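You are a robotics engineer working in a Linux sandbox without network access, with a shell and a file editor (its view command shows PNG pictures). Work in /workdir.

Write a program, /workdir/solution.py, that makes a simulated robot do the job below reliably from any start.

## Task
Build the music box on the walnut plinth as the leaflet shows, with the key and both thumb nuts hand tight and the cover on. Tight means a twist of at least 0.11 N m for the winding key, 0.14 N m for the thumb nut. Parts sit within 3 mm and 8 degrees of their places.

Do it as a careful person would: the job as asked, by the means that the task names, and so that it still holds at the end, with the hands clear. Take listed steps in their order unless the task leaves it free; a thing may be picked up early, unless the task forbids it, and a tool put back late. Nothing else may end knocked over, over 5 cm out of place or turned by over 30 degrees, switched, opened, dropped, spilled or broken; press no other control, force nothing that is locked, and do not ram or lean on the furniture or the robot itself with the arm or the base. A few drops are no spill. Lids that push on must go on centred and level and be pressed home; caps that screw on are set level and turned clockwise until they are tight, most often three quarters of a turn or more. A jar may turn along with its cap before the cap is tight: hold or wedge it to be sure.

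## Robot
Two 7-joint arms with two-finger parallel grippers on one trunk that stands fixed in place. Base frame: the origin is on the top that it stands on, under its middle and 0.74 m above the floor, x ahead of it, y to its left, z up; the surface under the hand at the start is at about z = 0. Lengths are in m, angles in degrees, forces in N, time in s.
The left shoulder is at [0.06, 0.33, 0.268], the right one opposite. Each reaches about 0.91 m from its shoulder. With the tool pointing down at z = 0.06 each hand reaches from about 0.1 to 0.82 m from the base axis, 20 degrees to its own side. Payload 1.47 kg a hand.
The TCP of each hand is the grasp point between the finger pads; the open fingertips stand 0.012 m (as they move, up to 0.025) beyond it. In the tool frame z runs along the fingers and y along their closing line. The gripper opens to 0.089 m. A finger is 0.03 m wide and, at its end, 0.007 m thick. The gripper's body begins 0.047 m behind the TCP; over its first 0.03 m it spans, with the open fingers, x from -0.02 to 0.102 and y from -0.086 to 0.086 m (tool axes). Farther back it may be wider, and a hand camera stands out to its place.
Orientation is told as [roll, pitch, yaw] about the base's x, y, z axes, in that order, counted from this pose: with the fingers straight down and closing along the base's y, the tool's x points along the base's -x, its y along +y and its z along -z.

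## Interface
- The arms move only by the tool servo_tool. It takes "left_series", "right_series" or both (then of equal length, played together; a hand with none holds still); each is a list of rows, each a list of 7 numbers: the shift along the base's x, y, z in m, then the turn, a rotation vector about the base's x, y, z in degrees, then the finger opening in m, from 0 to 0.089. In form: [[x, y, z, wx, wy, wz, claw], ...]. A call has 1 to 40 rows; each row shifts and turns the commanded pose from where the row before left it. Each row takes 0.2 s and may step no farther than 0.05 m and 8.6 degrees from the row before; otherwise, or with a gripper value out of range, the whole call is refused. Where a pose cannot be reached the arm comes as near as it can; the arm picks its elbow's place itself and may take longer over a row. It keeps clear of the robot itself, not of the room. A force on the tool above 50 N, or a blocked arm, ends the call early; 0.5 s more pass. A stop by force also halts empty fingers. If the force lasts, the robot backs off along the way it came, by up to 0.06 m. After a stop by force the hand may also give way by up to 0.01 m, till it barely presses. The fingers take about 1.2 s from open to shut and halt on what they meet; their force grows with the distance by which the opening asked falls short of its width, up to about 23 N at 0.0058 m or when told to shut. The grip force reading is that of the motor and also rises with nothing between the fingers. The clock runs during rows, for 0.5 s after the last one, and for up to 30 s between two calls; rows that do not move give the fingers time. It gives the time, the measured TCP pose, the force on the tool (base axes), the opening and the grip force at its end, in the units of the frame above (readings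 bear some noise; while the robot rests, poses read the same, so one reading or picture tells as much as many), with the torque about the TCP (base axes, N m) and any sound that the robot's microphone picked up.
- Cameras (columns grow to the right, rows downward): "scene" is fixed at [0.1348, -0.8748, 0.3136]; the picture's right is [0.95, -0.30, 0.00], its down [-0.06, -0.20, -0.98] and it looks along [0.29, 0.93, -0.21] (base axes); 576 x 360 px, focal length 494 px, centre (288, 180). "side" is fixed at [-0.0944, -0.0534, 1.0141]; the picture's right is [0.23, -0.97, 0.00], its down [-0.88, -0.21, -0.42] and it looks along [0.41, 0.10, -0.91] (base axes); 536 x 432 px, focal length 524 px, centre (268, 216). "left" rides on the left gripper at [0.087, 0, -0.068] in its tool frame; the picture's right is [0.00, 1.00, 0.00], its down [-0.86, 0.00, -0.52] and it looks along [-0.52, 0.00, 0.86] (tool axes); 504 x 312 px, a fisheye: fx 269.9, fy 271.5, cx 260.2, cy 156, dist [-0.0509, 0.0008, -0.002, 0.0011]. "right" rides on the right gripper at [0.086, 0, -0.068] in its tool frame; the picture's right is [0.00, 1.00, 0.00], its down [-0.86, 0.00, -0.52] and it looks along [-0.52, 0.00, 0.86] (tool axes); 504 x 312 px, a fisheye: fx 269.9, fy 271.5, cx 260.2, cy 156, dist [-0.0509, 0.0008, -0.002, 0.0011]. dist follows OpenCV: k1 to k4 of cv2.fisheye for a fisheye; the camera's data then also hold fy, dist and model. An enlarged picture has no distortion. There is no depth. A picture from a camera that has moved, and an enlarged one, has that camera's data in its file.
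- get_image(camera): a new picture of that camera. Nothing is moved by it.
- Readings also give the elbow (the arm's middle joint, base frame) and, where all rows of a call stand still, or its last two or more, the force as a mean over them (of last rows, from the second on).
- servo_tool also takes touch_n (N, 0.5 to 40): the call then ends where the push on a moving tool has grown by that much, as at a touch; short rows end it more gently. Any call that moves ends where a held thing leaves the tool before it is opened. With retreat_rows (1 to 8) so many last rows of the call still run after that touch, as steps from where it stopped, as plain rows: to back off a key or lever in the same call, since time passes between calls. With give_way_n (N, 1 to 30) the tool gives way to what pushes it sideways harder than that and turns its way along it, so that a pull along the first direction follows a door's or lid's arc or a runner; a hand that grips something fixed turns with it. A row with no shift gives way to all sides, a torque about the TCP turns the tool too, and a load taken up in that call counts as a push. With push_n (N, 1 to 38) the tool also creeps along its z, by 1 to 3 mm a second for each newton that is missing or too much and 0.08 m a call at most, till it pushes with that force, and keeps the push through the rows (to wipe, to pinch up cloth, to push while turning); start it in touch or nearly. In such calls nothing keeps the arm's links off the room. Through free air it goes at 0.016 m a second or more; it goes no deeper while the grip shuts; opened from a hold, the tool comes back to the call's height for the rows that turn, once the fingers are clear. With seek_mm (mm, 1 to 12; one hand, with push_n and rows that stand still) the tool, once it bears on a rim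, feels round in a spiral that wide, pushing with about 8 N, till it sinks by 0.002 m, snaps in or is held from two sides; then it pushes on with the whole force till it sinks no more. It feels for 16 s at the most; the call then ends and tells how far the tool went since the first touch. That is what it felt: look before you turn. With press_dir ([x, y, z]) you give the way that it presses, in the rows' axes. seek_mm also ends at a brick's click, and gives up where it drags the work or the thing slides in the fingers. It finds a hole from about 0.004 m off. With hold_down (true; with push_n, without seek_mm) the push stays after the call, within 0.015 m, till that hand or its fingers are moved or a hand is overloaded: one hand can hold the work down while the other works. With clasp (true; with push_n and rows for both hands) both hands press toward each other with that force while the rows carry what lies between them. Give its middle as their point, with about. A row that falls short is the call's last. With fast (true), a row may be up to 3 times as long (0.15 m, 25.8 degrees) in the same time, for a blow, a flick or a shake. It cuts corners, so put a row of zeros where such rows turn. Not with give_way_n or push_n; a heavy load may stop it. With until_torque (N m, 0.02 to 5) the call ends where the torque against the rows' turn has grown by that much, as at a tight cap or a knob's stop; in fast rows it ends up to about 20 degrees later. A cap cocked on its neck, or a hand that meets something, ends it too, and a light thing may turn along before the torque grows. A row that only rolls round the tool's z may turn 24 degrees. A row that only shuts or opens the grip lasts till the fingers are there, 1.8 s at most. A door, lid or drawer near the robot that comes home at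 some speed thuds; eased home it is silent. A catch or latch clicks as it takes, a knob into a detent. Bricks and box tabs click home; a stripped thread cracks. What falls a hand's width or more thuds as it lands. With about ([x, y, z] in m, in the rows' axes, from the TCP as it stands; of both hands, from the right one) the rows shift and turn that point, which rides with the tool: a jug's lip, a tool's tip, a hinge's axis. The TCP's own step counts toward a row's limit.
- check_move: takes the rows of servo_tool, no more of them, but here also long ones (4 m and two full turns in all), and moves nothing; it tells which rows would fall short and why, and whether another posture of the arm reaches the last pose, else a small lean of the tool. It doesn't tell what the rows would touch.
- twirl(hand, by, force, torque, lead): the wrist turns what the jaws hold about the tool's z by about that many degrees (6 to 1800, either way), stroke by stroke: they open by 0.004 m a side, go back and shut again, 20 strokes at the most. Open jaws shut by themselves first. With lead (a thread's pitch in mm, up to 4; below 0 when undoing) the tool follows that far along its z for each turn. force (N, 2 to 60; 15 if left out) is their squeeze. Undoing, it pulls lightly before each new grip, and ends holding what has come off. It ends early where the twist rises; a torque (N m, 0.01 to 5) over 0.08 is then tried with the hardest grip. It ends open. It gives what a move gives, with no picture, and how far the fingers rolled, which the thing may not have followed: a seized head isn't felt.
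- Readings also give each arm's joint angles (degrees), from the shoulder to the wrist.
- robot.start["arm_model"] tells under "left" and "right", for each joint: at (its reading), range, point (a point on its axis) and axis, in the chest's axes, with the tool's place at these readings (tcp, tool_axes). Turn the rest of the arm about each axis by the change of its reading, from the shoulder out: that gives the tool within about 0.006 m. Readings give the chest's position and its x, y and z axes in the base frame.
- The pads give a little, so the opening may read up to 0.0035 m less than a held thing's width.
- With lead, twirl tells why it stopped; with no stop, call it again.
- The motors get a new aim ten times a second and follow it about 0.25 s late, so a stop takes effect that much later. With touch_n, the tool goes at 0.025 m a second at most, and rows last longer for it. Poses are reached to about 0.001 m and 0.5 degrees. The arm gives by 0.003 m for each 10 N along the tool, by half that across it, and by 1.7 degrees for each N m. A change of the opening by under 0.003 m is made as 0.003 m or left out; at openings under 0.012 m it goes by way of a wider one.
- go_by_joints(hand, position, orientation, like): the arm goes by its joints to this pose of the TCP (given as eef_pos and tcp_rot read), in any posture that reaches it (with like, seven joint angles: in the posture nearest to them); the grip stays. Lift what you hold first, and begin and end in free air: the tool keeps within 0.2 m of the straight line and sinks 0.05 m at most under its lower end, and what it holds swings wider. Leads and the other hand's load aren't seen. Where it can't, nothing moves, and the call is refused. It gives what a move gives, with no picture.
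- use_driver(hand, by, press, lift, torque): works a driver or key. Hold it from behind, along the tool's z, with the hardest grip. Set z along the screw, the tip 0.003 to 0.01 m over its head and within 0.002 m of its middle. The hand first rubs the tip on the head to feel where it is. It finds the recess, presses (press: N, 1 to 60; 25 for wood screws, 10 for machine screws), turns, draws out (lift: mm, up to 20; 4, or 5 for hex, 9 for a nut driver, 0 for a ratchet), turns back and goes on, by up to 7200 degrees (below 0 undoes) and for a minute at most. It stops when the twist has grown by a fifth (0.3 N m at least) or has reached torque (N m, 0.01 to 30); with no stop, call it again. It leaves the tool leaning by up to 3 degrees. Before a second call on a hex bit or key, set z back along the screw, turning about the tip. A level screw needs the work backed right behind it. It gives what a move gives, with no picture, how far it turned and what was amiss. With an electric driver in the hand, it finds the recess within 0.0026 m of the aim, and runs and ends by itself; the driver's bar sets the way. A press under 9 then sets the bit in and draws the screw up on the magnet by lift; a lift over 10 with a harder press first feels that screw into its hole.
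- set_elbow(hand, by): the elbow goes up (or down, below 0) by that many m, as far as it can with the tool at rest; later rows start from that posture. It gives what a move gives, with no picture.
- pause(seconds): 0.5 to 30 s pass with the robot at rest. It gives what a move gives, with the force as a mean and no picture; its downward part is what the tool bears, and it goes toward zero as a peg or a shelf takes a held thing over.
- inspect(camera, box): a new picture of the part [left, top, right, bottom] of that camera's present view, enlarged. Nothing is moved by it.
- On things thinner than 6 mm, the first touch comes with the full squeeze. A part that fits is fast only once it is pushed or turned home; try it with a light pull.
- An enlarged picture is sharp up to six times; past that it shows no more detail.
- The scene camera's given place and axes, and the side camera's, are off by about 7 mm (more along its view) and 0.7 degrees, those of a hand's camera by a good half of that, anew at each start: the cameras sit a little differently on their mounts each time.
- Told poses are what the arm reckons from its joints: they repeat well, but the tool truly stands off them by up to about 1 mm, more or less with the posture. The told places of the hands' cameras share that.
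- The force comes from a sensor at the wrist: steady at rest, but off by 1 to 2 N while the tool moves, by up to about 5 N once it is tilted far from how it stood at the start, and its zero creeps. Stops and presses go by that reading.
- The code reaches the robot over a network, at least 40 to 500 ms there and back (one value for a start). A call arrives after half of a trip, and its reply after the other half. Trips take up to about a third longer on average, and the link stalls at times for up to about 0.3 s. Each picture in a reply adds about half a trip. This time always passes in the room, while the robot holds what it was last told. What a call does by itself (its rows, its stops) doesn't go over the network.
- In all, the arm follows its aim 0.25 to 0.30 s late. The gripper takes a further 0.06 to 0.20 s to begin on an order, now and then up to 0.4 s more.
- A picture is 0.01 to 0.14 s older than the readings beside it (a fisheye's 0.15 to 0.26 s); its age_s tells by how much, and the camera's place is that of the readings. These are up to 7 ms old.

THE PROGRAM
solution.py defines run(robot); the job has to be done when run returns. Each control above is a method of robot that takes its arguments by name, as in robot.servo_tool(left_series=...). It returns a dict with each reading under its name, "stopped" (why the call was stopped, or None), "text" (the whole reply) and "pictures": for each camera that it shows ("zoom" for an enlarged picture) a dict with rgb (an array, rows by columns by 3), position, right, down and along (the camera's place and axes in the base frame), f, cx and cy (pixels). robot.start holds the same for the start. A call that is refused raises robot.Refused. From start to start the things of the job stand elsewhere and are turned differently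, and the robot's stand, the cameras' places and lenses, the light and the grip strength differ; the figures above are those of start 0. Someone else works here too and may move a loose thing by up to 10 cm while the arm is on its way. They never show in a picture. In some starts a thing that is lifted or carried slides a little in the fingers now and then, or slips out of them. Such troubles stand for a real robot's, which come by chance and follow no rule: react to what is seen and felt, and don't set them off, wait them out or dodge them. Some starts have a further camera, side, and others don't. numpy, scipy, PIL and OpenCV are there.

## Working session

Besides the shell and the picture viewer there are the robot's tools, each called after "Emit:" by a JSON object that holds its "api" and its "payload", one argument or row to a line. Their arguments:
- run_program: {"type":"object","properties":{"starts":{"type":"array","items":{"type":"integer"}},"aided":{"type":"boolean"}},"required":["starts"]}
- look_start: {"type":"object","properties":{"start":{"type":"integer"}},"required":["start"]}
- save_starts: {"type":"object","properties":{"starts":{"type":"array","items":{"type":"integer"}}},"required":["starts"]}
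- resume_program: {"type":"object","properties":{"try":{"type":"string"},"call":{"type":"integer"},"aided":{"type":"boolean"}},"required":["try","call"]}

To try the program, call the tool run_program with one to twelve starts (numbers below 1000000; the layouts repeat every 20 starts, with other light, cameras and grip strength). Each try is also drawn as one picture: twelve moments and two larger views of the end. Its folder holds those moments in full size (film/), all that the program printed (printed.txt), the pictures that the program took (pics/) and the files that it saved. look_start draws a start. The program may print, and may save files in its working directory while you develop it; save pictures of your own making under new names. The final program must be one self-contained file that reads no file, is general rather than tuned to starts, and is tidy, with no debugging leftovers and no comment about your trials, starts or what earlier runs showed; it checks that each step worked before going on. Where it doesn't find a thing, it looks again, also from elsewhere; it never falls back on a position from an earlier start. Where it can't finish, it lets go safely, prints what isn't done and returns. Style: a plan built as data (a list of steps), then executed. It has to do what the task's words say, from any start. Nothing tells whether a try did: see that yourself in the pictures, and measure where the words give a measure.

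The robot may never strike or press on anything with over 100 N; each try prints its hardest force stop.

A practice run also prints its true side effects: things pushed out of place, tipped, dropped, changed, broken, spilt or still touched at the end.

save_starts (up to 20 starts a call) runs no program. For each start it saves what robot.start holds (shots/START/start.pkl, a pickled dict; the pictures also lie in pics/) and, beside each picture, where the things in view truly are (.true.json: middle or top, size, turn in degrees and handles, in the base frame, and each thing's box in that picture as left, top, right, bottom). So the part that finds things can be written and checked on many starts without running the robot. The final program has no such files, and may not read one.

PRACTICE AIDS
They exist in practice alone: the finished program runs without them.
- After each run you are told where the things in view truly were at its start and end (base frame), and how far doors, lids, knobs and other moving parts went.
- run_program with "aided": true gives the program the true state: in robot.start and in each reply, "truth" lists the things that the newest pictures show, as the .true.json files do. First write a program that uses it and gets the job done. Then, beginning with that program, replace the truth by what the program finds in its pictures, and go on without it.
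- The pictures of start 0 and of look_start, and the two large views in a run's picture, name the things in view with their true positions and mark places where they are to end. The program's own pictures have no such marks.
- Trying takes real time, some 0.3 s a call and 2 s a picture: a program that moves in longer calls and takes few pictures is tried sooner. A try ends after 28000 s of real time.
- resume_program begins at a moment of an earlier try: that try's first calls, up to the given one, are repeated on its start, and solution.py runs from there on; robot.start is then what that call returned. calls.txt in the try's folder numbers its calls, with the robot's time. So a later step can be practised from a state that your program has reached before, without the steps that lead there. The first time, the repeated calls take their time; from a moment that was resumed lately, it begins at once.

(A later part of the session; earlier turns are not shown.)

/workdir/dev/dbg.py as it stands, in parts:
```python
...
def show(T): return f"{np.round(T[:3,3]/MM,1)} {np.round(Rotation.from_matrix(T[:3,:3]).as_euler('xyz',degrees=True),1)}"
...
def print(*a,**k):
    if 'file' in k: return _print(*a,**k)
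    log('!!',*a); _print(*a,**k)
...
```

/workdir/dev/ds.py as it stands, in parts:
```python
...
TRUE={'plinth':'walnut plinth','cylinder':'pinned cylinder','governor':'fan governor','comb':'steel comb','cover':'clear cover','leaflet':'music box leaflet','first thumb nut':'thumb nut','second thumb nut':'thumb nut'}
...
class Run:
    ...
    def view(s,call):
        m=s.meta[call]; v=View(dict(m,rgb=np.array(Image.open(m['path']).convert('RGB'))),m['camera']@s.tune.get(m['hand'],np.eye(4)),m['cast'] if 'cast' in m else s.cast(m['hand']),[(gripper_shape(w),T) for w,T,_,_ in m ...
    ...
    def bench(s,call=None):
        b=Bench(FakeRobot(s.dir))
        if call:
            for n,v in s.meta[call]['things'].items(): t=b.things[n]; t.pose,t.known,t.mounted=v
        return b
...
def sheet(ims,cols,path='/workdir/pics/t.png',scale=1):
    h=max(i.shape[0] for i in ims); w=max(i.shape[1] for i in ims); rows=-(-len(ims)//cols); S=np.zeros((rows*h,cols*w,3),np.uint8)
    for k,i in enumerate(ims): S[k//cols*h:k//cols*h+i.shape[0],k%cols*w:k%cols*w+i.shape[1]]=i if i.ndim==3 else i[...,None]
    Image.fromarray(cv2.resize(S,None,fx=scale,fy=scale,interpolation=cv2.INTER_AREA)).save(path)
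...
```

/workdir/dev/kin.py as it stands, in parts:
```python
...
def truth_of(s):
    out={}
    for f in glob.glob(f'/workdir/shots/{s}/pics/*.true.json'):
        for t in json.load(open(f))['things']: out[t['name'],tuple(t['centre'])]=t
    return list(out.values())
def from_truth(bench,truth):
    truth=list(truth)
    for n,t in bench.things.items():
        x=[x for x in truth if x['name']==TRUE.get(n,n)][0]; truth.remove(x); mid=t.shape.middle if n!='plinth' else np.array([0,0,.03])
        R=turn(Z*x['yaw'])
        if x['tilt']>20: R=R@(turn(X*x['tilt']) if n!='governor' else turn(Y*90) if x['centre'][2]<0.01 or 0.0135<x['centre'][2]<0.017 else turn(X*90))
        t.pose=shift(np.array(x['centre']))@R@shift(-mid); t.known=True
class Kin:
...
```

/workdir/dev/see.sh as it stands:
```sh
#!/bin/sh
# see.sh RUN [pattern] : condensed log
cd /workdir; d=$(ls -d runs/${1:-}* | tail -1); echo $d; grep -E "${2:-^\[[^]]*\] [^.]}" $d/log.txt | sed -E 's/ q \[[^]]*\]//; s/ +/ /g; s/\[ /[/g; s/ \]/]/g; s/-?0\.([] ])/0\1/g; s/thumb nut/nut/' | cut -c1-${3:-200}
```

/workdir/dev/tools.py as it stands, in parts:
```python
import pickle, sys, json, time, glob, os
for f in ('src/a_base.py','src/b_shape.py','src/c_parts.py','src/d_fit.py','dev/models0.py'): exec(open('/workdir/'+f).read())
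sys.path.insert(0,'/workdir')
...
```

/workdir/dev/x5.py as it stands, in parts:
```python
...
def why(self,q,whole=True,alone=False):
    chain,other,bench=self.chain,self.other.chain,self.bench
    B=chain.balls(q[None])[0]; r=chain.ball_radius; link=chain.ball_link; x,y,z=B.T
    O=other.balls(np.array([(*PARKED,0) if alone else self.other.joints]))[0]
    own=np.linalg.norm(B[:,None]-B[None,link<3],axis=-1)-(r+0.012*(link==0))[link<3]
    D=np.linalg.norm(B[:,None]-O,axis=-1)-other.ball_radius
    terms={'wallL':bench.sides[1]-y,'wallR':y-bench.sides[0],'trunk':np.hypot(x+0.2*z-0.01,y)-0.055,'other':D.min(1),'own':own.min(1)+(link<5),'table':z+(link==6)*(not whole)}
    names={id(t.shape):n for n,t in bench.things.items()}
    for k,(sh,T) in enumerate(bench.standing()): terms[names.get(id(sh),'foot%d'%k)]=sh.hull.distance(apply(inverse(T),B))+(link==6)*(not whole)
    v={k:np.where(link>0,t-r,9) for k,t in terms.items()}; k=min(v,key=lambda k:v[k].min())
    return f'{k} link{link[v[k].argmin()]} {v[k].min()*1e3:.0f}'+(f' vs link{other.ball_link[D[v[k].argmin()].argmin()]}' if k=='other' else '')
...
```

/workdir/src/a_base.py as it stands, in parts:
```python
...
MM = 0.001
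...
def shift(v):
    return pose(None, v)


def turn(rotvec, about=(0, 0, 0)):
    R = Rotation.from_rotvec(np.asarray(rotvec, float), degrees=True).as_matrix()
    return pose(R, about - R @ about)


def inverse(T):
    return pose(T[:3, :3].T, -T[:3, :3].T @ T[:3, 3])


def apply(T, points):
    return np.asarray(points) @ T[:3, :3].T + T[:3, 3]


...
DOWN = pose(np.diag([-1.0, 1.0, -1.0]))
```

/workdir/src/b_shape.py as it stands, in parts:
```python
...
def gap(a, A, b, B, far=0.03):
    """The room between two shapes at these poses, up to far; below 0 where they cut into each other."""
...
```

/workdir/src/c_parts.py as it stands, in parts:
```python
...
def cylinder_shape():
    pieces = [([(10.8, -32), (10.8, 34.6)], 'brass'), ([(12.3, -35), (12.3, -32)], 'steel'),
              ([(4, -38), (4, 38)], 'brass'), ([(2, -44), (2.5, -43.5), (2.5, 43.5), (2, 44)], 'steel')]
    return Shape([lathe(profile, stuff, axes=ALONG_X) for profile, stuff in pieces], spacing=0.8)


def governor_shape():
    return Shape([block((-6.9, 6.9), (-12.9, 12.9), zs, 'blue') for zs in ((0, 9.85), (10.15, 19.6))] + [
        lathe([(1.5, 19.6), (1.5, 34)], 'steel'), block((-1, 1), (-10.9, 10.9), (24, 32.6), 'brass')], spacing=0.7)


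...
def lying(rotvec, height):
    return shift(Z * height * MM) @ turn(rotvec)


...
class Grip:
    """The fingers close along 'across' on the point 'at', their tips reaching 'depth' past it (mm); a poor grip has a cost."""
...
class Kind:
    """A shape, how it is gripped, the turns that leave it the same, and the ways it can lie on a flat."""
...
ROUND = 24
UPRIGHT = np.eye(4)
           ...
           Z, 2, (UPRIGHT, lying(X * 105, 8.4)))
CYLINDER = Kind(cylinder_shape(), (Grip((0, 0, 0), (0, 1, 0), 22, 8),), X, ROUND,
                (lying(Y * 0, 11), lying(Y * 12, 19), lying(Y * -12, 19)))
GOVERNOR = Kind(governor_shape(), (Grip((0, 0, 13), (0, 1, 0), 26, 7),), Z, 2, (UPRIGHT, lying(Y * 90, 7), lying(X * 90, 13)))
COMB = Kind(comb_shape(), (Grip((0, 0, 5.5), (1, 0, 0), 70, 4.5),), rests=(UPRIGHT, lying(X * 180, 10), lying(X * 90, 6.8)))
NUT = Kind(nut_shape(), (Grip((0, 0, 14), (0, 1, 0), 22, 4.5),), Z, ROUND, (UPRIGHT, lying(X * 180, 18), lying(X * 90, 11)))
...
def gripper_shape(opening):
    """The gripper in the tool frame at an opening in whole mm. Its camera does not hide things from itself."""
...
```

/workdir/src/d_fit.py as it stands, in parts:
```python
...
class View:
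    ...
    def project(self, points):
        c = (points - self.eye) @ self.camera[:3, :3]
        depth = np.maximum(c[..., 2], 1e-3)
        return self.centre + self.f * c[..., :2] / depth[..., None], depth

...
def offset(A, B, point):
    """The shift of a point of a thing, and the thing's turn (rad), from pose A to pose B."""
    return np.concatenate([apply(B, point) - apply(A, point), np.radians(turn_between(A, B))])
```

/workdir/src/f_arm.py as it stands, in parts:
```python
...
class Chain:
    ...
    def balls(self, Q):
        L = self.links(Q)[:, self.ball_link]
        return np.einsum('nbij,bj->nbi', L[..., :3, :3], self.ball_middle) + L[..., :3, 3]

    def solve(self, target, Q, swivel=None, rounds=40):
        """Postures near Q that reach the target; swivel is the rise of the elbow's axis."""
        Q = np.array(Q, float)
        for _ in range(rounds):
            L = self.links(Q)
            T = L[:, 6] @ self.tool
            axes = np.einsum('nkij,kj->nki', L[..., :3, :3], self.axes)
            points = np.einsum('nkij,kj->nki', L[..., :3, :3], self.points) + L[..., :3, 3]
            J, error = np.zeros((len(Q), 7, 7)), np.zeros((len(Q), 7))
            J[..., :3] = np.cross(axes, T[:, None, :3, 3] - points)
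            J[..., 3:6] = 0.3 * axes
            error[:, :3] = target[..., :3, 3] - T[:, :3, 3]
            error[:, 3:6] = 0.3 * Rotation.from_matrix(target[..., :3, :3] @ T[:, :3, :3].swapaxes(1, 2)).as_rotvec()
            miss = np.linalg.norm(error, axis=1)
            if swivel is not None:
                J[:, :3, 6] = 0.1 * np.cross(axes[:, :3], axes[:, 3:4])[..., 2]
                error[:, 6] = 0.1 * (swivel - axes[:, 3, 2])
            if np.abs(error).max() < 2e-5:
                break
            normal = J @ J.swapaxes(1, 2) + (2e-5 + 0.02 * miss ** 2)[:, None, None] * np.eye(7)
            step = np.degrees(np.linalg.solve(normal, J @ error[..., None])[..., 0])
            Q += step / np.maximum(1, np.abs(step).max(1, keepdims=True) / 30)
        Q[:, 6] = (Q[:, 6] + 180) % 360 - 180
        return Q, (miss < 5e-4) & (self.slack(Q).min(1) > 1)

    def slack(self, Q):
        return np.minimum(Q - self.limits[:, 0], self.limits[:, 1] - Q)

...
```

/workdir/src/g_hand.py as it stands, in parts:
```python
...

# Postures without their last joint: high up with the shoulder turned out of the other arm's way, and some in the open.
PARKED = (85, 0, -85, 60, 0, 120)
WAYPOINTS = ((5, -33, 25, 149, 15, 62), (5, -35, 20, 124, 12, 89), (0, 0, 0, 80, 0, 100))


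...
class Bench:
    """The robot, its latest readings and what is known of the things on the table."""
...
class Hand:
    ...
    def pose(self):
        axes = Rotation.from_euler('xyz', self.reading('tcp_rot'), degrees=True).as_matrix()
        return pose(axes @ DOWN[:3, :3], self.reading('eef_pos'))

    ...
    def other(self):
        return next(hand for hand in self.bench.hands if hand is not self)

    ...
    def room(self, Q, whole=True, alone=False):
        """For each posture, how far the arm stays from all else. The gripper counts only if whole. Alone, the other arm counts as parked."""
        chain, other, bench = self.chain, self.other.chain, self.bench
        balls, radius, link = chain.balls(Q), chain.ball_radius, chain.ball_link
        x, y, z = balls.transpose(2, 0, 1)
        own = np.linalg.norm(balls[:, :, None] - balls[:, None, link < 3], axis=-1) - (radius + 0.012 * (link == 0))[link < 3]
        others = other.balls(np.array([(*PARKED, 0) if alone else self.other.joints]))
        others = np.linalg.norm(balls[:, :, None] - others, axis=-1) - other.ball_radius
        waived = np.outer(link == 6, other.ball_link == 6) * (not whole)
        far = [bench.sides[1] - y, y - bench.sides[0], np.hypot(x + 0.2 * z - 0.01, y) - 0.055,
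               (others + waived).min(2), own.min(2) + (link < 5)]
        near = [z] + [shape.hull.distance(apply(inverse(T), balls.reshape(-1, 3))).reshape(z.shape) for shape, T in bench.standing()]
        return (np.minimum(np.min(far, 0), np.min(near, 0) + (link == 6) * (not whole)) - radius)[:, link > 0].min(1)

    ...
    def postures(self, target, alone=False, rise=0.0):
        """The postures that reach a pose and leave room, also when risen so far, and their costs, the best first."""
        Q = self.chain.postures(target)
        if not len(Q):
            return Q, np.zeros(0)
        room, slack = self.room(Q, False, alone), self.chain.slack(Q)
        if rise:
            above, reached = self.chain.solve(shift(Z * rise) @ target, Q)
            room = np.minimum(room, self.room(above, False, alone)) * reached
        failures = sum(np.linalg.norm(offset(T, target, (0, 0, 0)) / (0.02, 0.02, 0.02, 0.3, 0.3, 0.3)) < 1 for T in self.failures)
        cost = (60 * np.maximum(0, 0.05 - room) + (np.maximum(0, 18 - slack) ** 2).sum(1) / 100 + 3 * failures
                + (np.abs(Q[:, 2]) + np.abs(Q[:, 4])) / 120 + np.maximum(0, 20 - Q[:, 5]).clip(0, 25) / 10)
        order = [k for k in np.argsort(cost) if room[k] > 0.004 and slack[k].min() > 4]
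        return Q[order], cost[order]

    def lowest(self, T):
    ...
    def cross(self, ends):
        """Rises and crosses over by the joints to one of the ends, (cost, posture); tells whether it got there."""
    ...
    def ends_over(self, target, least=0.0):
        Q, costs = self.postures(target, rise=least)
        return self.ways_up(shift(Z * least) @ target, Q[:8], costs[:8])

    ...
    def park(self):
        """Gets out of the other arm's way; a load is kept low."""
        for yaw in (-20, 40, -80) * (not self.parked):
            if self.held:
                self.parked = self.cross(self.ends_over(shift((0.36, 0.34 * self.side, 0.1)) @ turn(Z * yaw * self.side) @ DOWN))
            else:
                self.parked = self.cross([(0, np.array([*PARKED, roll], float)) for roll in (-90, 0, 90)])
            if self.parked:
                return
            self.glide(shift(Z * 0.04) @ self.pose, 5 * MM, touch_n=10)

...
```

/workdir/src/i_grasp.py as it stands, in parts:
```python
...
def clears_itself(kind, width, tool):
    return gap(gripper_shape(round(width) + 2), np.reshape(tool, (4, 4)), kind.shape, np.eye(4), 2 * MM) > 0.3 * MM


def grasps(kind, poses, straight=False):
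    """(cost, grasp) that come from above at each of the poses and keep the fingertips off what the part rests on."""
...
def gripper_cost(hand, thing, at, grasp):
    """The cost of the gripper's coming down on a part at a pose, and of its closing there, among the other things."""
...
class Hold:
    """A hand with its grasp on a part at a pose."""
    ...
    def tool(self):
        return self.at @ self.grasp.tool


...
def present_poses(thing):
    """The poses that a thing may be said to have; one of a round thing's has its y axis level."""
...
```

```bash
cd /workdir && python3 - <<'E'
p='src/f_arm.py'; s=open(p).read()
s=s.replace('''        """Postures near Q that reach the target; swivel is the rise of the elbow's axis."""
        Q = np.array(Q, float)
''','''        """The postures in which the arm gets from Q to the target, or else those with the elbow's axis risen by swivel."""
        Q, stride = np.array(Q, float), 4 if swivel is None else 30
''').replace("keepdims=True) / 30)","keepdims=True) / stride)")
open(p,'w').write(s)
p='src/g_hand.py'; s=open(p).read()
s=s.replace("""# Postures without their last joint: high up with the shoulder turned out of the other arm's way, and some in the open.
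PARKED = (85, 0, -85, 60, 0, 120)
WAYPOINTS = ((5, -33, 25, 149, 15, 62), (5, -35, 20, 124, 12, 89), (0, 0, 0, 80, 0, 100))
""","""PARKED = np.array([85.0, 0, -85, 60, 0, 120, 0])    # high up, with the shoulder turned out of the other arm's way
WAYPOINTS = ((5, -33, 25, 149, 15, 62), (5, -35, 20, 124, 12, 89), (0, 0, 0, 80, 0, 100))    # the first six joints, in the open
""")
s=s.replace("other.balls(np.array([(*PARKED, 0) if alone else self.other.joints]))","other.balls((PARKED if alone else self.other.joints)[None])")
s=s.replace("""            if self.held:
                self.parked = self.cross(self.ends_over(shift((0.36, 0.34 * self.side, 0.1)) @ turn(Z * yaw * self.side) @ DOWN))
            else:
                self.parked = self.cross([(0, np.array([*PARKED, roll], float)) for roll in (-90, 0, 90)])
""","""            low = shift((0.36, 0.34 * self.side, 0.1)) @ turn(Z * yaw * self.side) @ DOWN
            self.parked = self.cross(self.ends_over(low) if self.held else [(0, PARKED)])
""")
open(p,'w').write(s)
p='/workdir/dev/x5.py'; s=open(p).read()
s=s.replace("other.balls(np.array([(*PARKED,0) if alone else self.other.joints]))","other.balls((PARKED if alone else self.other.joints)[None])")
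open(p,'w').write(s)
E
cat > dev/x7.py <<'E'
exec(open('/workdir/dev/x5.py').read())
for n in (3,7,16):
    robot=Kin(n); bench=Bench(robot); from_truth(bench,truth_of(n)); t=bench.things['cylinder']; print(n,show(t.pose))
    for h in bench.hands:
        for tilt in (0,20,-20,40,-40):
          for flip in (0,180):
            T=t.pose@turn(Z*flip)@turn(Y*tilt)@DOWN@shift(Z*-0.017); Q=h.chain.postures(T)
            if len(Q):
                k=h.room(Q,False,True).argmax(); print('  ',h.name,tilt,flip,len(Q),Q[k].round(),why(h,Q[k],False,True),len(h.postures(T,True,0.05)[0]))
E
OMP_NUM_THREADS=1 python3 dev/x5.py 13 > /tmp/k0.txt 2>&1 & OMP_NUM_THREADS=1 python3 dev/x7.py; wait; cat /tmp/k0.txt
```

```text
3 [ 224. -300.   19.] [  0.   0. 107.]
   left 0 0 13 [ 46.  58.  45.  76. -43.  63.  24.] other link6 27 vs link0 13
   left 0 180 10 [  46.   58.   45.   76.  -42.   63. -156.] other link6 27 vs link0 8
   left 20 0 13 [107.  45. -34. 102.  49.  26. -29.] other link6 25 vs link0 12
   left -20 180 12 [107.  45. -34. 102.  49.  26. 151.] other link6 25 vs link0 10
   left 40 0 23 [-78. -49. 138. 110. -61. -27.  77.] other link6 26 vs link0 21
   left -40 180 25 [ 51.  49.  41. 108.  64. -31. 105.] other link6 26 vs link0 23
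   right 20 180 6 [ -33.  -34.   32.  180.   48.   51. -152.] own link6 22 0
   right -20 0 6 [-33. -34.  32. 180.  48.  51.  28.] own link6 22 0
   right 40 0 12 [103. -21. -57. 172. -56.  65. 171.] own link6 14 7
   right 40 180 15 [  37.  -25.  -74.  171.    4.   47. -140.] own link6 30 13
   right -40 0 20 [ 24. -14. -54. 170.  22.  49.  28.] own link6 30 20
   right -40 180 15 [ 74. -14. -24. 173. -47.  57. -16.] own link6 14 11
7 [ 338. -186.   11.] [ 67.   0. 178.]
   left 0 0 22 [ 99.  52. -50. 129. 142.  78. -51.] plinth link5 13 13
   left 0 180 26 [ 99.  52. -50. 129. 142.  78. 129.] plinth link5 13 13
   left 20 0 13 [ 92.  70. -40. 127.  -9. -81. 119.] plinth link5 -14 0
   left 20 180 13 [ 83.  56. -47. 115. 119.  92. 133.] table link5 33 13
   left -20 0 13 [ 83.  56. -47. 115. 119.  92. -47.] table link5 33 13
   left -20 180 14 [-88. -70. 140. 127.  -9. -81. -61.] plinth link5 -14 0
   left 40 0 19 [ 97.  65. -26. 128.  25. -70. 102.] table link5 -21 0
   left 40 180 13 [  6.  65.  42.  95.  42.  55. 151.] leaflet link5 -23 0
   left -40 0 13 [  6.  65.  42.  95.  42.  55. -29.] leaflet link5 -23 0
   left -40 180 19 [ 97.  65. -26. 128.  25. -70. -78.] table link5 -21 0
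   right 0 0 17 [ 11.  55.  47. 111. -54. 110.  95.] plinth link5 13 17
   right 0 180 16 [ 11.  55.  47. 111. -54. 110. -85.] plinth link5 13 16
   right 20 0 19 [ 14.  52.  50. 124. -66. 109. 100.] plinth link5 -14 0
   right 20 180 13 [  8.  60.  44.  98. -42. 114. -88.] table link5 33 13
   right -20 0 15 [  8.  60.  44.  98. -42. 114.  92.] table link5 33 15
   right -20 180 18 [ 14.  52.  50. 124. -66. 109. -80.] plinth link5 -14 0
   right 40 0 19 [-62. -45. 135. 142. -34.  55.  78.] plinth link5 5 17
   right 40 180 13 [  63.   62.  -34.   89.    9.  108. -131.] leaflet link5 -23 0
   right -40 0 13 [ 63.  62. -34.  89.   9. 108.  49.] leaflet link5 -23 0
   right -40 180 18 [ -62.  -45.  135.  142.  -34.   55. -102.] plinth link5 4 16
16 [ 301. -129.   11.] [  68.    0. -161.]
   left 0 0 13 [ 89.  65. -33. 139.  -9. -90. 119.] plinth link5 -16 0
   left 0 180 13 [ 89.  65. -33. 139.  -9. -90. -61.] plinth link5 -16 0
   left 20 0 18 [ 96.  60. -20. 141.  25. -77. 108.] table link5 -6 0
   left 20 180 25 [103.  49. -52. 142. 144.  88. 131.] plinth link5 6 13
   left -20 0 23 [103.  49. -52. 142. 144.  88. -49.] plinth link5 6 13
   left -20 180 18 [ 96.  60. -20. 141.  25. -77. -72.] table link5 -6 0
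   left 40 0 29 [ 128.   47.  -43.  134. -115.   42.  -99.] trunk link5 -26 0
   left 40 180 14 [ 84.  54. -48. 128. 120. 102. 130.] plinth link5 8 13
   left -40 0 14 [ 84.  54. -48. 128. 120. 102. -50.] plinth link5 8 13
   left -40 180 26 [ -52.  -47.  137.  134. -115.   42.   81.] trunk link5 -26 0
   right 0 0 18 [117.  54. -48. 121.  -5.  73.  48.] plinth link5 -16 0
   right 0 180 17 [ 117.   54.  -48.  121.   -5.   73. -132.] plinth link5 -16 0
   right 20 0 19 [-64. -41. 143. 134. -31.  64.  70.] plinth link5 20 17
   right 20 180 14 [ 101.   59.  -44.  106.    2.   90. -137.] plinth link5 6 14
   right -20 0 15 [101.  59. -44. 106.   2.  90.  43.] plinth link5 6 15
   right -20 180 18 [ -64.  -41.  143.  134.  -31.   63. -110.] plinth link5 20 16
   right 40 0 19 [ 36.  45.  45. 141. -81. 104. 106.] trunk link5 -26 0
   right 40 180 13 [  81.   62.  -35.   91.    5.  105. -133.] plinth link5 8 13
   right -40 0 13 [ 81.  62. -35.  91.   5. 105.  47.] plinth link5 8 13
   right -40 180 18 [ 36.  45.  45. 141. -81. 104. -74.] trunk link5 -26 0
mounting the bedplate left held bedplate [313.2  41.1  46. ] [180.  -0. -95.] least 0.05600000000000001 q [-108.   -6.  102.  149.   12.   31.   18.] movement board link6 11 other q [ 85.   0. -85.  60.   0. 120.   0.]
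postures 19 [([49.0, 5.0, -0.0, 147.0, -0.0, 29.0, -46.0], 'foot0 link1 70'), ([-4.0, 7.0, 51.0, 147.0, -12.0, 29.0, -38.0], 'foot0 link1 70'), ([101.0, 7.0, -51.0, 147.0, 12.0, 29.0, -55.0], 'foot0 link1 70')]
ends 37 [(np.float64(3.8), [49.0, -4.0, -0.0, 145.0, -0.0, 39.0, -46.0], 'plinth link6 18'), (np.float64(4.3), [-5.0, -7.0, 54.0, 145.0, 9.0, 40.0, -53.0], 'plinth link6 18'), (np.float64(4.3), [102.0, -7.0, -54.0, 145.0, -9.0, 40.0, -39.0], 'plinth link6 18'), (np.float64(4.5), [-60.0, 13.0, 108.0, 144.0, -19.0, 41.0, -32.0], 'plinth link6 18')]
ups 0 []
```

```bash
cd /workdir && python3 - <<'E'
p='src/g_hand.py'; s=open(p).read()
a=s.index("        room, slack = self.room(Q, False, alone)"); b=s.index("        order = [k for k in np.argsort(cost)")
s=s[:a]+'''        room, slack = self.room(Q, False, alone), self.chain.slack(Q)
        failures = sum(np.linalg.norm(offset(T, target, (0, 0, 0)) / (0.02, 0.02, 0.02, 0.3, 0.3, 0.3)) < 1 for T in self.failures)
        cost = ((np.maximum(0, 18 - slack) ** 2).sum(1) / 100 + (np.abs(Q[:, 2]) + np.abs(Q[:, 4])) / 120
                + np.maximum(0, 20 - Q[:, 5]).clip(0, 25) / 10 + 3 * failures + 0.3 * self.bench.random.random(len(Q)))
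        if rise:
            above, reached = self.chain.solve(shift(Z * rise) @ target, Q)
            room = np.minimum(room, self.room(above, False, alone)) * reached
            cost += np.maximum(0, np.abs(above - Q).max(1) / (250 * rise) - 1)
        cost += 60 * np.maximum(0, 0.05 - room)
'''+s[b:]
open(p,'w').write(s)
E
cat > dev/x7.py <<'E'
exec(open('/workdir/dev/x5.py').read())
for n in (3,7,16):
    robot=Kin(n); bench=Bench(robot); from_truth(bench,truth_of(n)); t=bench.things['cylinder']; print(n,show(t.pose))
    print({k:round(gap(t.shape,t.pose,o.shape,o.pose,0.05)*1e3) for k,o in bench.things.items() if o is not t and gap(t.shape,t.pose,o.shape,o.pose,0.05)<0.05})
    opts=[(cost,Hold(bench.hands[0],g,st)) for st in present_poses(t) for cost,g in grasps(t.kind,[st])]
    print(len(opts), sum(clears_itself(t.kind,h.grasp.width/MM,tuple(h.grasp.tool.round(4).flat)) for c,h in opts))
    opts.sort(key=lambda o:o[0])
    for c,h in opts[:3]:
        print(round(c,1),show(h.tool),{k:round(gap(gripper_shape(32),h.tool,o.shape,o.pose,0.01)*1e3,1) for k,o in bench.things.items() if gap(gripper_shape(32),h.tool,o.shape,o.pose,0.01)<0.01},[gripper_cost(H,t,h.at,h.grasp) for H in bench.hands])
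E
OMP_NUM_THREADS=1 python3 dev/x5.py 13 > /tmp/k0.txt 2>&1 & OMP_NUM_THREADS=1 python3 dev/x7.py; wait; cat /tmp/k0.txt
```

```text
3 [ 224. -300.   19.] [  0.   0. 107.]
{'plinth': 34, 'first thumb nut': 24, 'cover board': -2}
820 820
0.0 [ 224. -300.   36.] [-180.    0.  -73.] {'cylinder': np.float64(5.2), 'cover board': np.float64(-2.9)} [inf, inf]
0.0 [ 224. -300.   36.] [180.   0. 107.] {'cylinder': np.float64(5.2), 'cover board': np.float64(-2.9)} [inf, inf]
0.0 [ 224. -300.   36.] [180.   0. 107.] {'cylinder': np.float64(5.2), 'cover board': np.float64(-2.9)} [inf, inf]
7 [ 338. -186.   11.] [ 67.   0. 178.]
{'plinth': 9, 'cover': 34, 'first thumb nut': 41, 'cover board': 10}
820 820
0.0 [ 338. -186.   28.] [180.   0.  -2.] {'plinth': np.float64(-2.5), 'cover': np.float64(7.5), 'cylinder': np.float64(5.2), 'cover board': np.float64(0.5)} [inf, inf]
0.0 [ 338. -186.   28.] [-180.    0.  178.] {'plinth': np.float64(-2.5), 'cover': np.float64(7.5), 'cylinder': np.float64(5.2), 'cover board': np.float64(0.5)} [inf, inf]
0.0 [ 338. -186.   28.] [-180.   -0.  178.] {'plinth': np.float64(-2.5), 'cover': np.float64(7.5), 'cylinder': np.float64(5.2), 'cover board': np.float64(0.5)} [inf, inf]
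16 [ 301. -129.   11.] [  68.    0. -161.]
{'plinth': 2, 'first thumb nut': 45, 'cover board': 22}
820 820
0.0 [ 301. -129.   28.] [180.   0.  19.] {'plinth': np.float64(-5.3), 'cylinder': np.float64(5.2)} [inf, inf]
0.0 [ 301. -129.   28.] [-180.    0. -161.] {'plinth': np.float64(-5.3), 'cylinder': np.float64(5.2)} [inf, inf]
0.0 [ 301. -129.   28.] [-180.   -0. -161.] {'plinth': np.float64(-5.3), 'cylinder': np.float64(5.2)} [inf, inf]
mounting the governor right held None [192.5 322.9  28.5] [180.  15. -77.] least 0.04 q [ 85.   0. -85.  60.   0. 120.   0.] foot1 link1 70 other q [ 85.   0. -85.  60.   0. 120.   0.]
postures 0 []
ends 0 []
ups 1 [(np.float64(4.2), [85.0, 0.0, -85.0, 60.0, 0.0, 120.0, 0.0], 'foot1 link1 70')]
```

```bash
cd /workdir && cat > dev/x8.py <<'E'
exec(open('/workdir/dev/x5.py').read())
for n in range(20):
    T=truth_of(n); print(n,[(x['name'].split()[-1],np.round(np.array(x['centre'])*1e3).astype(int).tolist(),x['tilt']) for x in T if x['name'] in('pinned cylinder',) or x['tilt']>3 ])
E
OMP_NUM_THREADS=1 python3 dev/x8.py; ls shots | tr '\n' ' '; ls shots/16/pics shots/3/pics shots/7/pics
```

```text
0 [('bedplate', [404, 207, 25], 7), ('barrel', [218, 292, 13], 18), ('cylinder', [323, -225, 24], 0), ('key', [250, 158, 13], 106)]
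1 [('cylinder', [288, -214, 19], 0), ('key', [311, 158, 13], 105)]
2 [('cylinder', [234, -226, 19], 0), ('key', [243, 85, 13], 106)]
3 [('barrel', [189, 234, 12], 16), ('cylinder', [224, -300, 19], 0), ('cover', [375, -463, 44], 4)]
4 [('barrel', [246, 335, 12], 16), ('cylinder', [323, -225, 24], 0), ('cover', [469, -329, 46], 4), ('key', [295, 104, 5], 105)]
5 [('cylinder', [280, -275, 19], 0), ('key', [261, 64, 13], 106)]
6 [('cylinder', [350, -323, 19], 0), ('cover', [396, -462, 45], 4), ('key', [182, 22, 12], 115)]
7 [('cylinder', [338, -186, 11], 67), ('key', [331, 67, 13], 105)]
8 [('cylinder', [282, -166, 19], 0), ('key', [274, 115, 11], 122)]
9 [('barrel', [174, 284, 13], 19), ('cylinder', [323, -247, 19], 0), ('cover', [421, -395, 43], 5), ('key', [189, 118, 13], 105)]
10 [('bedplate', [358, 103, 30], 15), ('cylinder', [273, -325, 24], 0), ('cover', [408, -444, 45], 4), ('key', [265, 78, 13], 106)]
11 [('bedplate', [186, 45, 24], 6), ('cylinder', [189, -269, 19], 0), ('cover', [366, -468, 46], 4), ('key', [333, -18, 5], 105)]
12 [('cylinder', [391, -132, 19], 0), ('cover', [427, -300, 45], 4), ('key', [243, 219, 13], 105)]
13 [('bedplate', [403, 360, 28], 11), ('cylinder', [359, -86, 19], 0), ('cover', [476, -240, 46], 5), ('key', [345, 262, 13], 106)]
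14 [('bedplate', [375, 242, 30], 5), ('cylinder', [323, -230, 24], 0), ('cover', [475, -348, 43], 5), ('key', [404, 100, 5], 105)]
15 [('cylinder', [322, -240, 24], 0), ('key', [390, 93, 5], 105)]
16 [('bedplate', [356, 252, 26], 7), ('cylinder', [301, -129, 11], 68), ('governor', [159, 332, 7], 90), ('cover', [425, -362, 46], 4), ('key', [230, 147, 13], 105)]
17 [('bedplate', [382, 263, 32], 12), ('cylinder', [250, -241, 19], 0), ('key', [229, 154, 12], 123)]
18 [('bedplate', [397, 105, 28], 6), ('cylinder', [324, -315, 24], 0)]
19 [('cylinder', [327, -245, 11], 0), ('key', [320, 19, 8], 95)]
0 1 10 11 12 13 14 15 16 17 18 19 2 3 4 5 6 7 8 9 shots/16/pics:
000_left.json
000_left.png
000_left.true.json
000_right.json
000_right.png
000_right.true.json
000_scene.json
000_scene.png
000_scene.true.json
000_side.json
000_side.png
000_side.true.json

shots/3/pics:
000_left.json
000_left.png
000_left.true.json
000_right.json
000_right.png
000_right.true.json
000_scene.json
000_scene.png
000_scene.true.json
000_side.json
000_side.png
000_side.true.json

shots/7/pics:
000_left.json
000_left.png
000_left.true.json
000_right.json
000_right.png
000_right.true.json
000_scene.json
000_scene.png
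000_scene.true.json
000_side.json
000_side.png
000_side.true.json
```

```bash
cd /workdir && cat > dev/x8.py <<'E'
exec(open('/workdir/dev/ds.py').read())
ims=[]
for n in (116,103):
    R=Run('029_start%d'%n); c=[x for x in R.truth if x['name']=='pinned cylinder'][0]; print(n,c)
    best=[]
    for k in R.meta:
        m=R.meta[k]; p=apply(inverse(m['camera']),np.array(c['centre'])); uv=p[:2]/p[2]*m['f']
        if p[2]>0 and np.abs(uv).max()<0.33*m['cx']*2: best.append((p[2]/m['f'],k))
    for _,k in sorted(best)[:2]:
        v=R.view(k); u=v.project(np.array([c['centre']]))[0][0].astype(int); print(k,u,v.rgb.shape)
        im=np.pad(v.rgb,((200,200),(200,200),(0,0)))[u[1]+200-120:u[1]+200+120,u[0]+200-120:u[0]+200+120]; ims.append(cv2.resize(im,None,fx=2,fy=2,interpolation=cv2.INTER_CUBIC))
sheet(ims,2)
E
OMP_NUM_THREADS=1 python3 dev/x8.py
```

```text
116 {'name': 'pinned cylinder', 'centre': [0.301, -0.129, 0.011], 'size': [0.088, 0.022, 0.022], 'yaw': -161.0, 'tilt': 68, 'foot_top_z': [-0.003, 0.025]}
114 [250 251] (504, 504, 3)
117 [251 251] (504, 504, 3)
103 {'name': 'pinned cylinder', 'centre': [0.224, -0.3, 0.019], 'size': [0.088, 0.022, 0.022], 'yaw': 107.0, 'tilt': 0, 'foot_top_z': [0.008, 0.03]}
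91 [251 251] (504, 504, 3)
88 [251 251] (504, 504, 3)
```

View /workdir/pics/t.png

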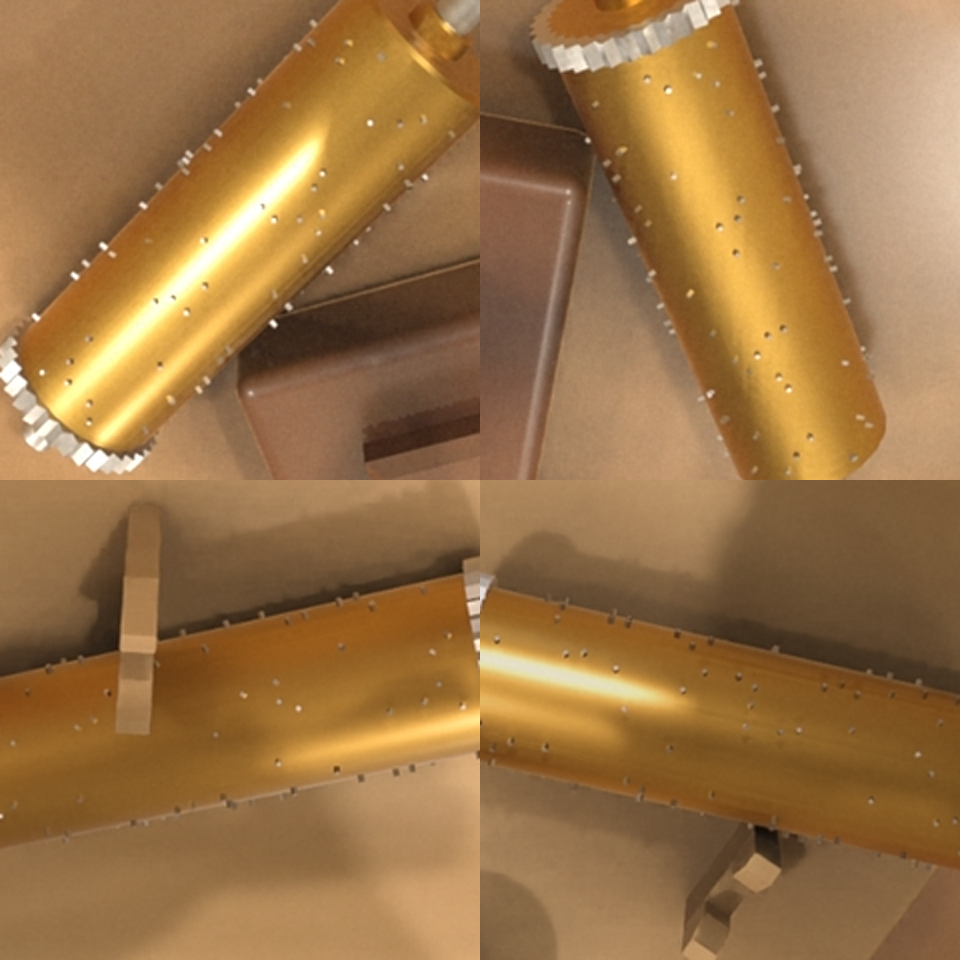

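```bash
cd /workdir && python3 - <<'E'
p='src/g_hand.py'; s=open(p).read()
s=s.replace("if room[k] > 0.004 and slack[k].min() > 4]","if room[k] > (4 + 3 * alone) * MM and slack[k].min() > 4 + alone]")
open(p,'w').write(s)
p='src/c_parts.py'; s=open(p).read()
s=s.replace("""CYLINDER = Kind(cylinder_shape(), (Grip((0, 0, 0), (0, 1, 0), 22, 8),), X, ROUND,
                (lying(Y * 0, 11), lying(Y * 12, 19), lying(Y * -12, 19)))
GOVERNOR = Kind(governor_shape(), (Grip((0, 0, 13), (0, 1, 0), 26, 7),), Z, 2, (UPRIGHT, lying(Y * 90, 7), lying(X * 90, 13)))
""","""CYLINDER = Kind(cylinder_shape(), (Grip((0, 0, 0), (0, 1, 0), 22, 8), Grip((-15, 0, 0), (0, 1, 0), 22, 8, 3),
                                   Grip((18, 0, 0), (0, 1, 0), 22, 8, 3), Grip((0, 0, 8), (1, 0, 0), 70, 3.2, 7)),
                X, ROUND, (lying(Y * 0, 11), lying(Y * 12, 19), lying(Y * -12, 19)))
GOVERNOR = Kind(governor_shape(), (Grip((0, 0, 13), (0, 1, 0), 26, 7), Grip((0, 0, 13), (1, 0, 0), 14, 7, 2)),
                Z, 2, (UPRIGHT, lying(Y * 90, 7), lying(X * 90, 13)))
""")
open(p,'w').write(s)
E
(OMP_NUM_THREADS=1 timeout 560 python3 dev/kin.py 3 7 16 18 > /tmp/k0.txt 2>&1 & OMP_NUM_THREADS=1 timeout 560 python3 dev/kin.py 13 19 11 0 > /tmp/k1.txt 2>&1; wait); cat /tmp/k0.txt /tmp/k1.txt
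```

```text
3 127s bedp:r0r0(1s) barr:r0r0(17s) key:r0r0(0s) cyli:l0l0(24s) gove:r15r15(12s) comb:r8r8(6s) nut:r8r8(7s) nut:r23r23(24s) cove:r0r0(0s)
7 136s bedp:l0l0(0s) barr:l8l8(17s) key:l0r0*(13s) cyli:r0l0*(52s) gove:l8l8(4s) comb:r0r0(0s) nut:r15r15(11s) nut:r15r15(8s) cove:r0r0(0s)
16 138s bedp:l0l0(0s) barr:r0r0(36s) key:r0l0*(11s) cyli:r0r0(1s) gove:NONE(4s) gove:NONE(9s) gove:NONE(9s) gove:NONE(9s) gove:NONE(9s) gove:NONE(9s) gove:NONE(9s)
     While mounting the governor: the governor has to be taken from another place.
     While mounting the governor: the governor has to be taken from another place.
     While mounting the governor: the governor has to be taken from another place.
     While mounting the governor: the governor has to be taken from another place.
     While mounting the governor: the governor has to be taken from another place.
     While mounting the governor: the governor has to be taken from another place.
     While mounting the governor: the governor has to be taken from another place.
     FAILED mounting the governor
18 62s bedp:l0l0(0s) barr:l23l23(22s) key:l0l0(0s) cyli:r15r0(4s) gove:l15l15(3s) comb:r0r0(0s) nut:r8r8(4s) nut:r8r8(3s) cove:r0r0(0s)
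13 105s bedp:l0l0(5s) barr:l8l8(21s) key:r1l0*(12s) cyli:l0l0(2s) gove:r23r23(26s) comb:r0r0(0s) nut:r8r8(5s) nut:r8r8(4s) cove:r0r0(0s)
19 34s bedp:l0l0(0s) barr:l8l8(8s) key:NONE(1s) key:NONE(1s) key:NONE(1s) key:NONE(1s) key:NONE(1s) key:NONE(1s) key:NONE(1s)
     While mounting the winding key: neither hand can take the winding key.
     While mounting the winding key: neither hand can take the winding key.
     While mounting the winding key: neither hand can take the winding key.
     While mounting the winding key: neither hand can take the winding key.
     While mounting the winding key: neither hand can take the winding key.
     While mounting the winding key: neither hand can take the winding key.
     While mounting the winding key: neither hand can take the winding key.
     FAILED mounting the winding key
11 89s bedp:r0r0(0s) barr:l15l15(20s) key:l0r0*(12s) cyli:l0l0(11s) gove:l15l15(3s) comb:r0r0(1s) nut:r0r0(1s) nut:r15r15(12s) cove:r0r0(0s)
0 81s bedp:l0l0(0s) barr:r0r0(20s) key:r8l0*(12s) cyli:r0r0(0s) gove:r0r0(8s) comb:r0r0(0s) nut:r8r8(3s) nut:r15r15(9s) cove:r0r0(0s)
```

```bash
cd /workdir && for s in 100 101 104 111; do sh dev/see.sh "030_start$s" '\] (!  moved|!!|!STUDY|!track)' 170 | head -24; done
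```

```text
runs/030_start100
[91 210 368] ! moved governor 0.29 [206.1 361.7 -4.6] [1. -0.4 -96.9] ERR [-4.2 2.9 -4.6] yaw -180 tilt 1/0
[152 334 560] !! While mounting the spring barrel: the left arm finds no free way.
[158 374 585] ! moved governor 0.43 [209.5 360.1 -0.8] [-0.6 0.5 -96.5] ERR [-0.3 0.9 -0.8] yaw -180 tilt 1/0
[165 420 683] !! While mounting the spring barrel: the right arm finds no free way.
[184 482 785] !! While mounting the spring barrel: the left arm finds no free way.
[197 544 890] !! While mounting the spring barrel: the right arm finds no free way.
[210 602 988] !! While mounting the spring barrel: the right arm finds no free way.
[293 713 1149] !! While mounting the spring barrel: the left arm finds no free way.
[395 871 1356] !! While mounting the spring barrel: the left arm finds no free way.
[427 921 1408] !! Not done: mounting the spring barrel, mounting the winding key, tightening the winding key, mounting the cylinder, mounting the governor, mounting the c
runs/030_start101
[91 179 352] ! moved spring barrel 0.43 [200.7 301.2 0] [-3.7 1.4 -6.3] ERR [0 -0.3 0] yaw 159 tilt 4/0
[217 410 673] !! While mounting the winding key: the winding key slipped out of the fingers.
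[711 1463 1940] !track plinth 0.28 moved [-0.3 0.7 0] [0 0 -0.1] ERR [0.1 1.1 0] yaw -0 tilt 0/0
[732 1501 1995] !track plinth 0.28 moved [-0.2 0.3 0] [0 0 0] ERR [0.1 1. -0.2] yaw 0 tilt 0/0
[755 1541 2053] !track plinth 0.28 moved [0.1 -0.5 0] [0 0 0] ERR [0.3 -1.2 -0.3] yaw -0 tilt 0/0
[763 1555 2078] !! While mounting the cover: the plinth is not seen past the cover.
[824 1662 2207] !! The music box is built.
runs/030_start104
[293 440 688] !! While mounting the winding key: the right arm finds no free way.
[412 635 903] ! moved cylinder 0.54 [322.5 -225.6 23.5] [-176.4 0 -89.8] ERR [-0.5 -0.6 -0.5] yaw 0 tilt 176/0
[472 738 1003] !! While mounting the governor: the right arm finds no free way.
[809 1563 2026] !! The music box is built.
runs/030_start111
[90 221 363] ! moved spring barrel 0.48 [133.7 168. 2.] [-1.5 -8.2 172.9] ERR [-1.2 0.7 1.9] yaw -38 tilt 8/0
[169 419 589] !! While mounting the spring barrel: the left arm was stopped: stopped (left hand): the arm was blocked (forearm on something outside); the commanded pose i
[403 947 1140] !! While mounting the cylinder: the right arm finds no free way.
[415 974 1166] !! While mounting the cylinder: the right arm finds no free way.
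[492 1082 1281] !! While mounting the cylinder: the right arm finds no free way.
[548 1168 1374] !! While mounting the cylinder: the right arm finds no free way.
[614 1268 1474] !! While mounting the cylinder: the right arm finds no free way.
[667 1343 1551] ! moved comb 0.61 [252.5 -434.3 14.2] [1.8 0.3 -94.2] ERR [0.2 0.2 -1.6] yaw -0 tilt 2/0
[675 1368 1573] !! While mounting the cylinder: the right arm finds no free way.
[681 1382 1584] ! moved comb 0.53 [253.4 -434.3 18.6] [5.7 -6.2 -93.] ERR [0.9 1. 3.2] yaw 1 tilt 8/0
[687 1398 1602] !! While mounting the cylinder: the right arm finds no free way.
[688 1412 1610] !! Not done: mounting the cylinder, mounting the governor, mounting the comb, mounting the first nut, tightening the first thumb nut, mounting the second 
```

```bash
cd /workdir && cat > dev/x7.py <<'E'
exec(open('/workdir/dev/x5.py').read())
for n,name in ((19,'winding key'),(16,'governor')):
    robot=Kin(n); bench=Bench(robot); from_truth(bench,truth_of(n)); t=bench.things[name]; print(n,show(t.pose),[x for x in truth_of(n) if x['name']==TRUE.get(name,name)])
    print({k:round(gap(t.shape,t.pose,o.shape,o.pose,0.05)*1e3) for k,o in bench.things.items() if o is not t and gap(t.shape,t.pose,o.shape,o.pose,0.05)<0.05})
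    opts=[(cost,Hold(bench.hands[0],g,st)) for st in present_poses(t) for cost,g in grasps(t.kind,[st])]
    print(len(opts), sum(clears_itself(t.kind,h.grasp.width/MM,tuple(h.grasp.tool.round(4).flat)) for c,h in opts))
    opts.sort(key=lambda o:o[0])
    for c,h in opts[:6]:
        w=round(h.grasp.opening/MM)
        print(round(c,1),w,show(h.tool),{k:round(gap(gripper_shape(w),h.tool,o.shape,o.pose,0.01)*1e3,1) for k,o in bench.things.items() if gap(gripper_shape(w),h.tool,o.shape,o.pose,0.01)<0.01},[gripper_cost(H,t,h.at,h.grasp) for H in bench.hands])
E
OMP_NUM_THREADS=1 python3 dev/x7.py
cat > dev/x8.py <<'E'
exec(open('/workdir/dev/ds.py').read())
ims=[]
for n,name in ((119,'winding key'),(116,'fan governor')):
    R=Run('029_start%d'%n); c=[x for x in R.truth if x['name']==name][0]; print(n,c)
    best=[]
    for k in R.meta:
        m=R.meta[k]; p=apply(inverse(m['camera']),np.array(c['centre'])); uv=p[:2]/p[2]*m['f']
        if p[2]>0 and np.abs(uv).max()<0.4*m['cx']*2: best.append((p[2]/m['f'],k))
    for _,k in sorted(best)[:2]:
        v=R.view(k); u=v.project(np.array([c['centre']]))[0][0].astype(int); h=int(0.05*v.f/np.linalg.norm(v.eye-c['centre']))
        im=np.pad(v.rgb,((600,600),(600,600),(0,0)))[u[1]+600-h:u[1]+600+h,u[0]+600-h:u[0]+600+h]; ims.append(cv2.resize(im,(420,420),interpolation=cv2.INTER_CUBIC))
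sheet(ims,2)
E
OMP_NUM_THREADS=1 python3 dev/x8.py
```

```text
19 [309.6  23.4   9. ] [95.  0. 67.] [{'name': 'winding key', 'centre': [0.32, 0.019, 0.008], 'size': [0.034, 0.012, 0.023], 'yaw': 67.0, 'tilt': 95, 'foot_top_z': [-0.004, 0.019], 'box': [224, 13, 248, 33]}]
{'plinth': 30, 'bedplate': 19, 'movement board': -3}
164 84
0.5 44 [322.5  17.9  28.2] [180.    2.5 157. ] {'bedplate': np.float64(-1.9), 'winding key': np.float64(5.4), 'movement board': np.float64(-4.0)} [inf, inf]
0.5 44 [322.5  17.9  28.2] [180.   -2.5 -23. ] {'bedplate': np.float64(-1.9), 'winding key': np.float64(5.4), 'movement board': np.float64(-4.0)} [inf, inf]
0.5 22 [313.4  21.8  28.4] [180.    2.5 157. ] {'bedplate': np.float64(3.5), 'winding key': np.float64(-3.0), 'movement board': np.float64(-3.6)} [inf, inf]
0.5 22 [313.4  21.8  28.4] [180.   -2.5 -23. ] {'bedplate': np.float64(3.5), 'winding key': np.float64(-3.0), 'movement board': np.float64(-3.6)} [inf, inf]
0.5 44 [325.   16.9  28.5] [180.  -5. 157.] {'bedplate': np.float64(-1.8), 'winding key': np.float64(5.4), 'movement board': np.float64(-4.0)} [inf, inf]
0.5 44 [325.   16.9  28.5] [180.   5. -23.] {'bedplate': np.float64(-1.8), 'winding key': np.float64(5.4), 'movement board': np.float64(-4.0)} [inf, inf]
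16 [142.  331.4   7. ] [-2. 90.  0.] [{'name': 'fan governor', 'centre': [0.159, 0.332, 0.007], 'size': [0.014, 0.026, 0.034], 'yaw': 2.0, 'tilt': 90, 'foot_top_z': [0.0, 0.014], 'box': [334, -102, 369, -75]}]
{'movement board': 7}
94 94
0.3 36 [155.  331.9  25.7] [-180.    0. -178.] {'governor': np.float64(5.1)} [inf, inf]
0.3 36 [155.  331.9  25.7] [180.  -0.   2.] {'governor': np.float64(5.1)} [inf, inf]
1.3 36 [159.  332.   25.7] [-180.    0. -178.] {'governor': np.float64(5.1), 'movement board': np.float64(9.4)} [inf, inf]
1.3 36 [159.  332.   25.7] [180.  -0.   2.] {'governor': np.float64(5.1), 'movement board': np.float64(9.4)} [inf, inf]
1.3 36 [151.  331.7  25.7] [-180.    0. -178.] {'governor': np.float64(5.1)} [inf, inf]
1.3 36 [151.  331.7  25.7] [180.  -0.   2.] {'governor': np.float64(5.1)} [inf, inf]
119 {'name': 'winding key', 'centre': [0.32, 0.019, 0.008], 'size': [0.034, 0.012, 0.023], 'yaw': 67.0, 'tilt': 95, 'foot_top_z': [-0.004, 0.019]}
116 {'name': 'fan governor', 'centre': [0.159, 0.332, 0.007], 'size': [0.014, 0.026, 0.034], 'yaw': 2.0, 'tilt': 90, 'foot_top_z': [0.0, 0.014]}<sys>:0: UserWarning: Gimbal lock detected. Setting third angle to zero since it is not possible to uniquely determine all angles.
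```

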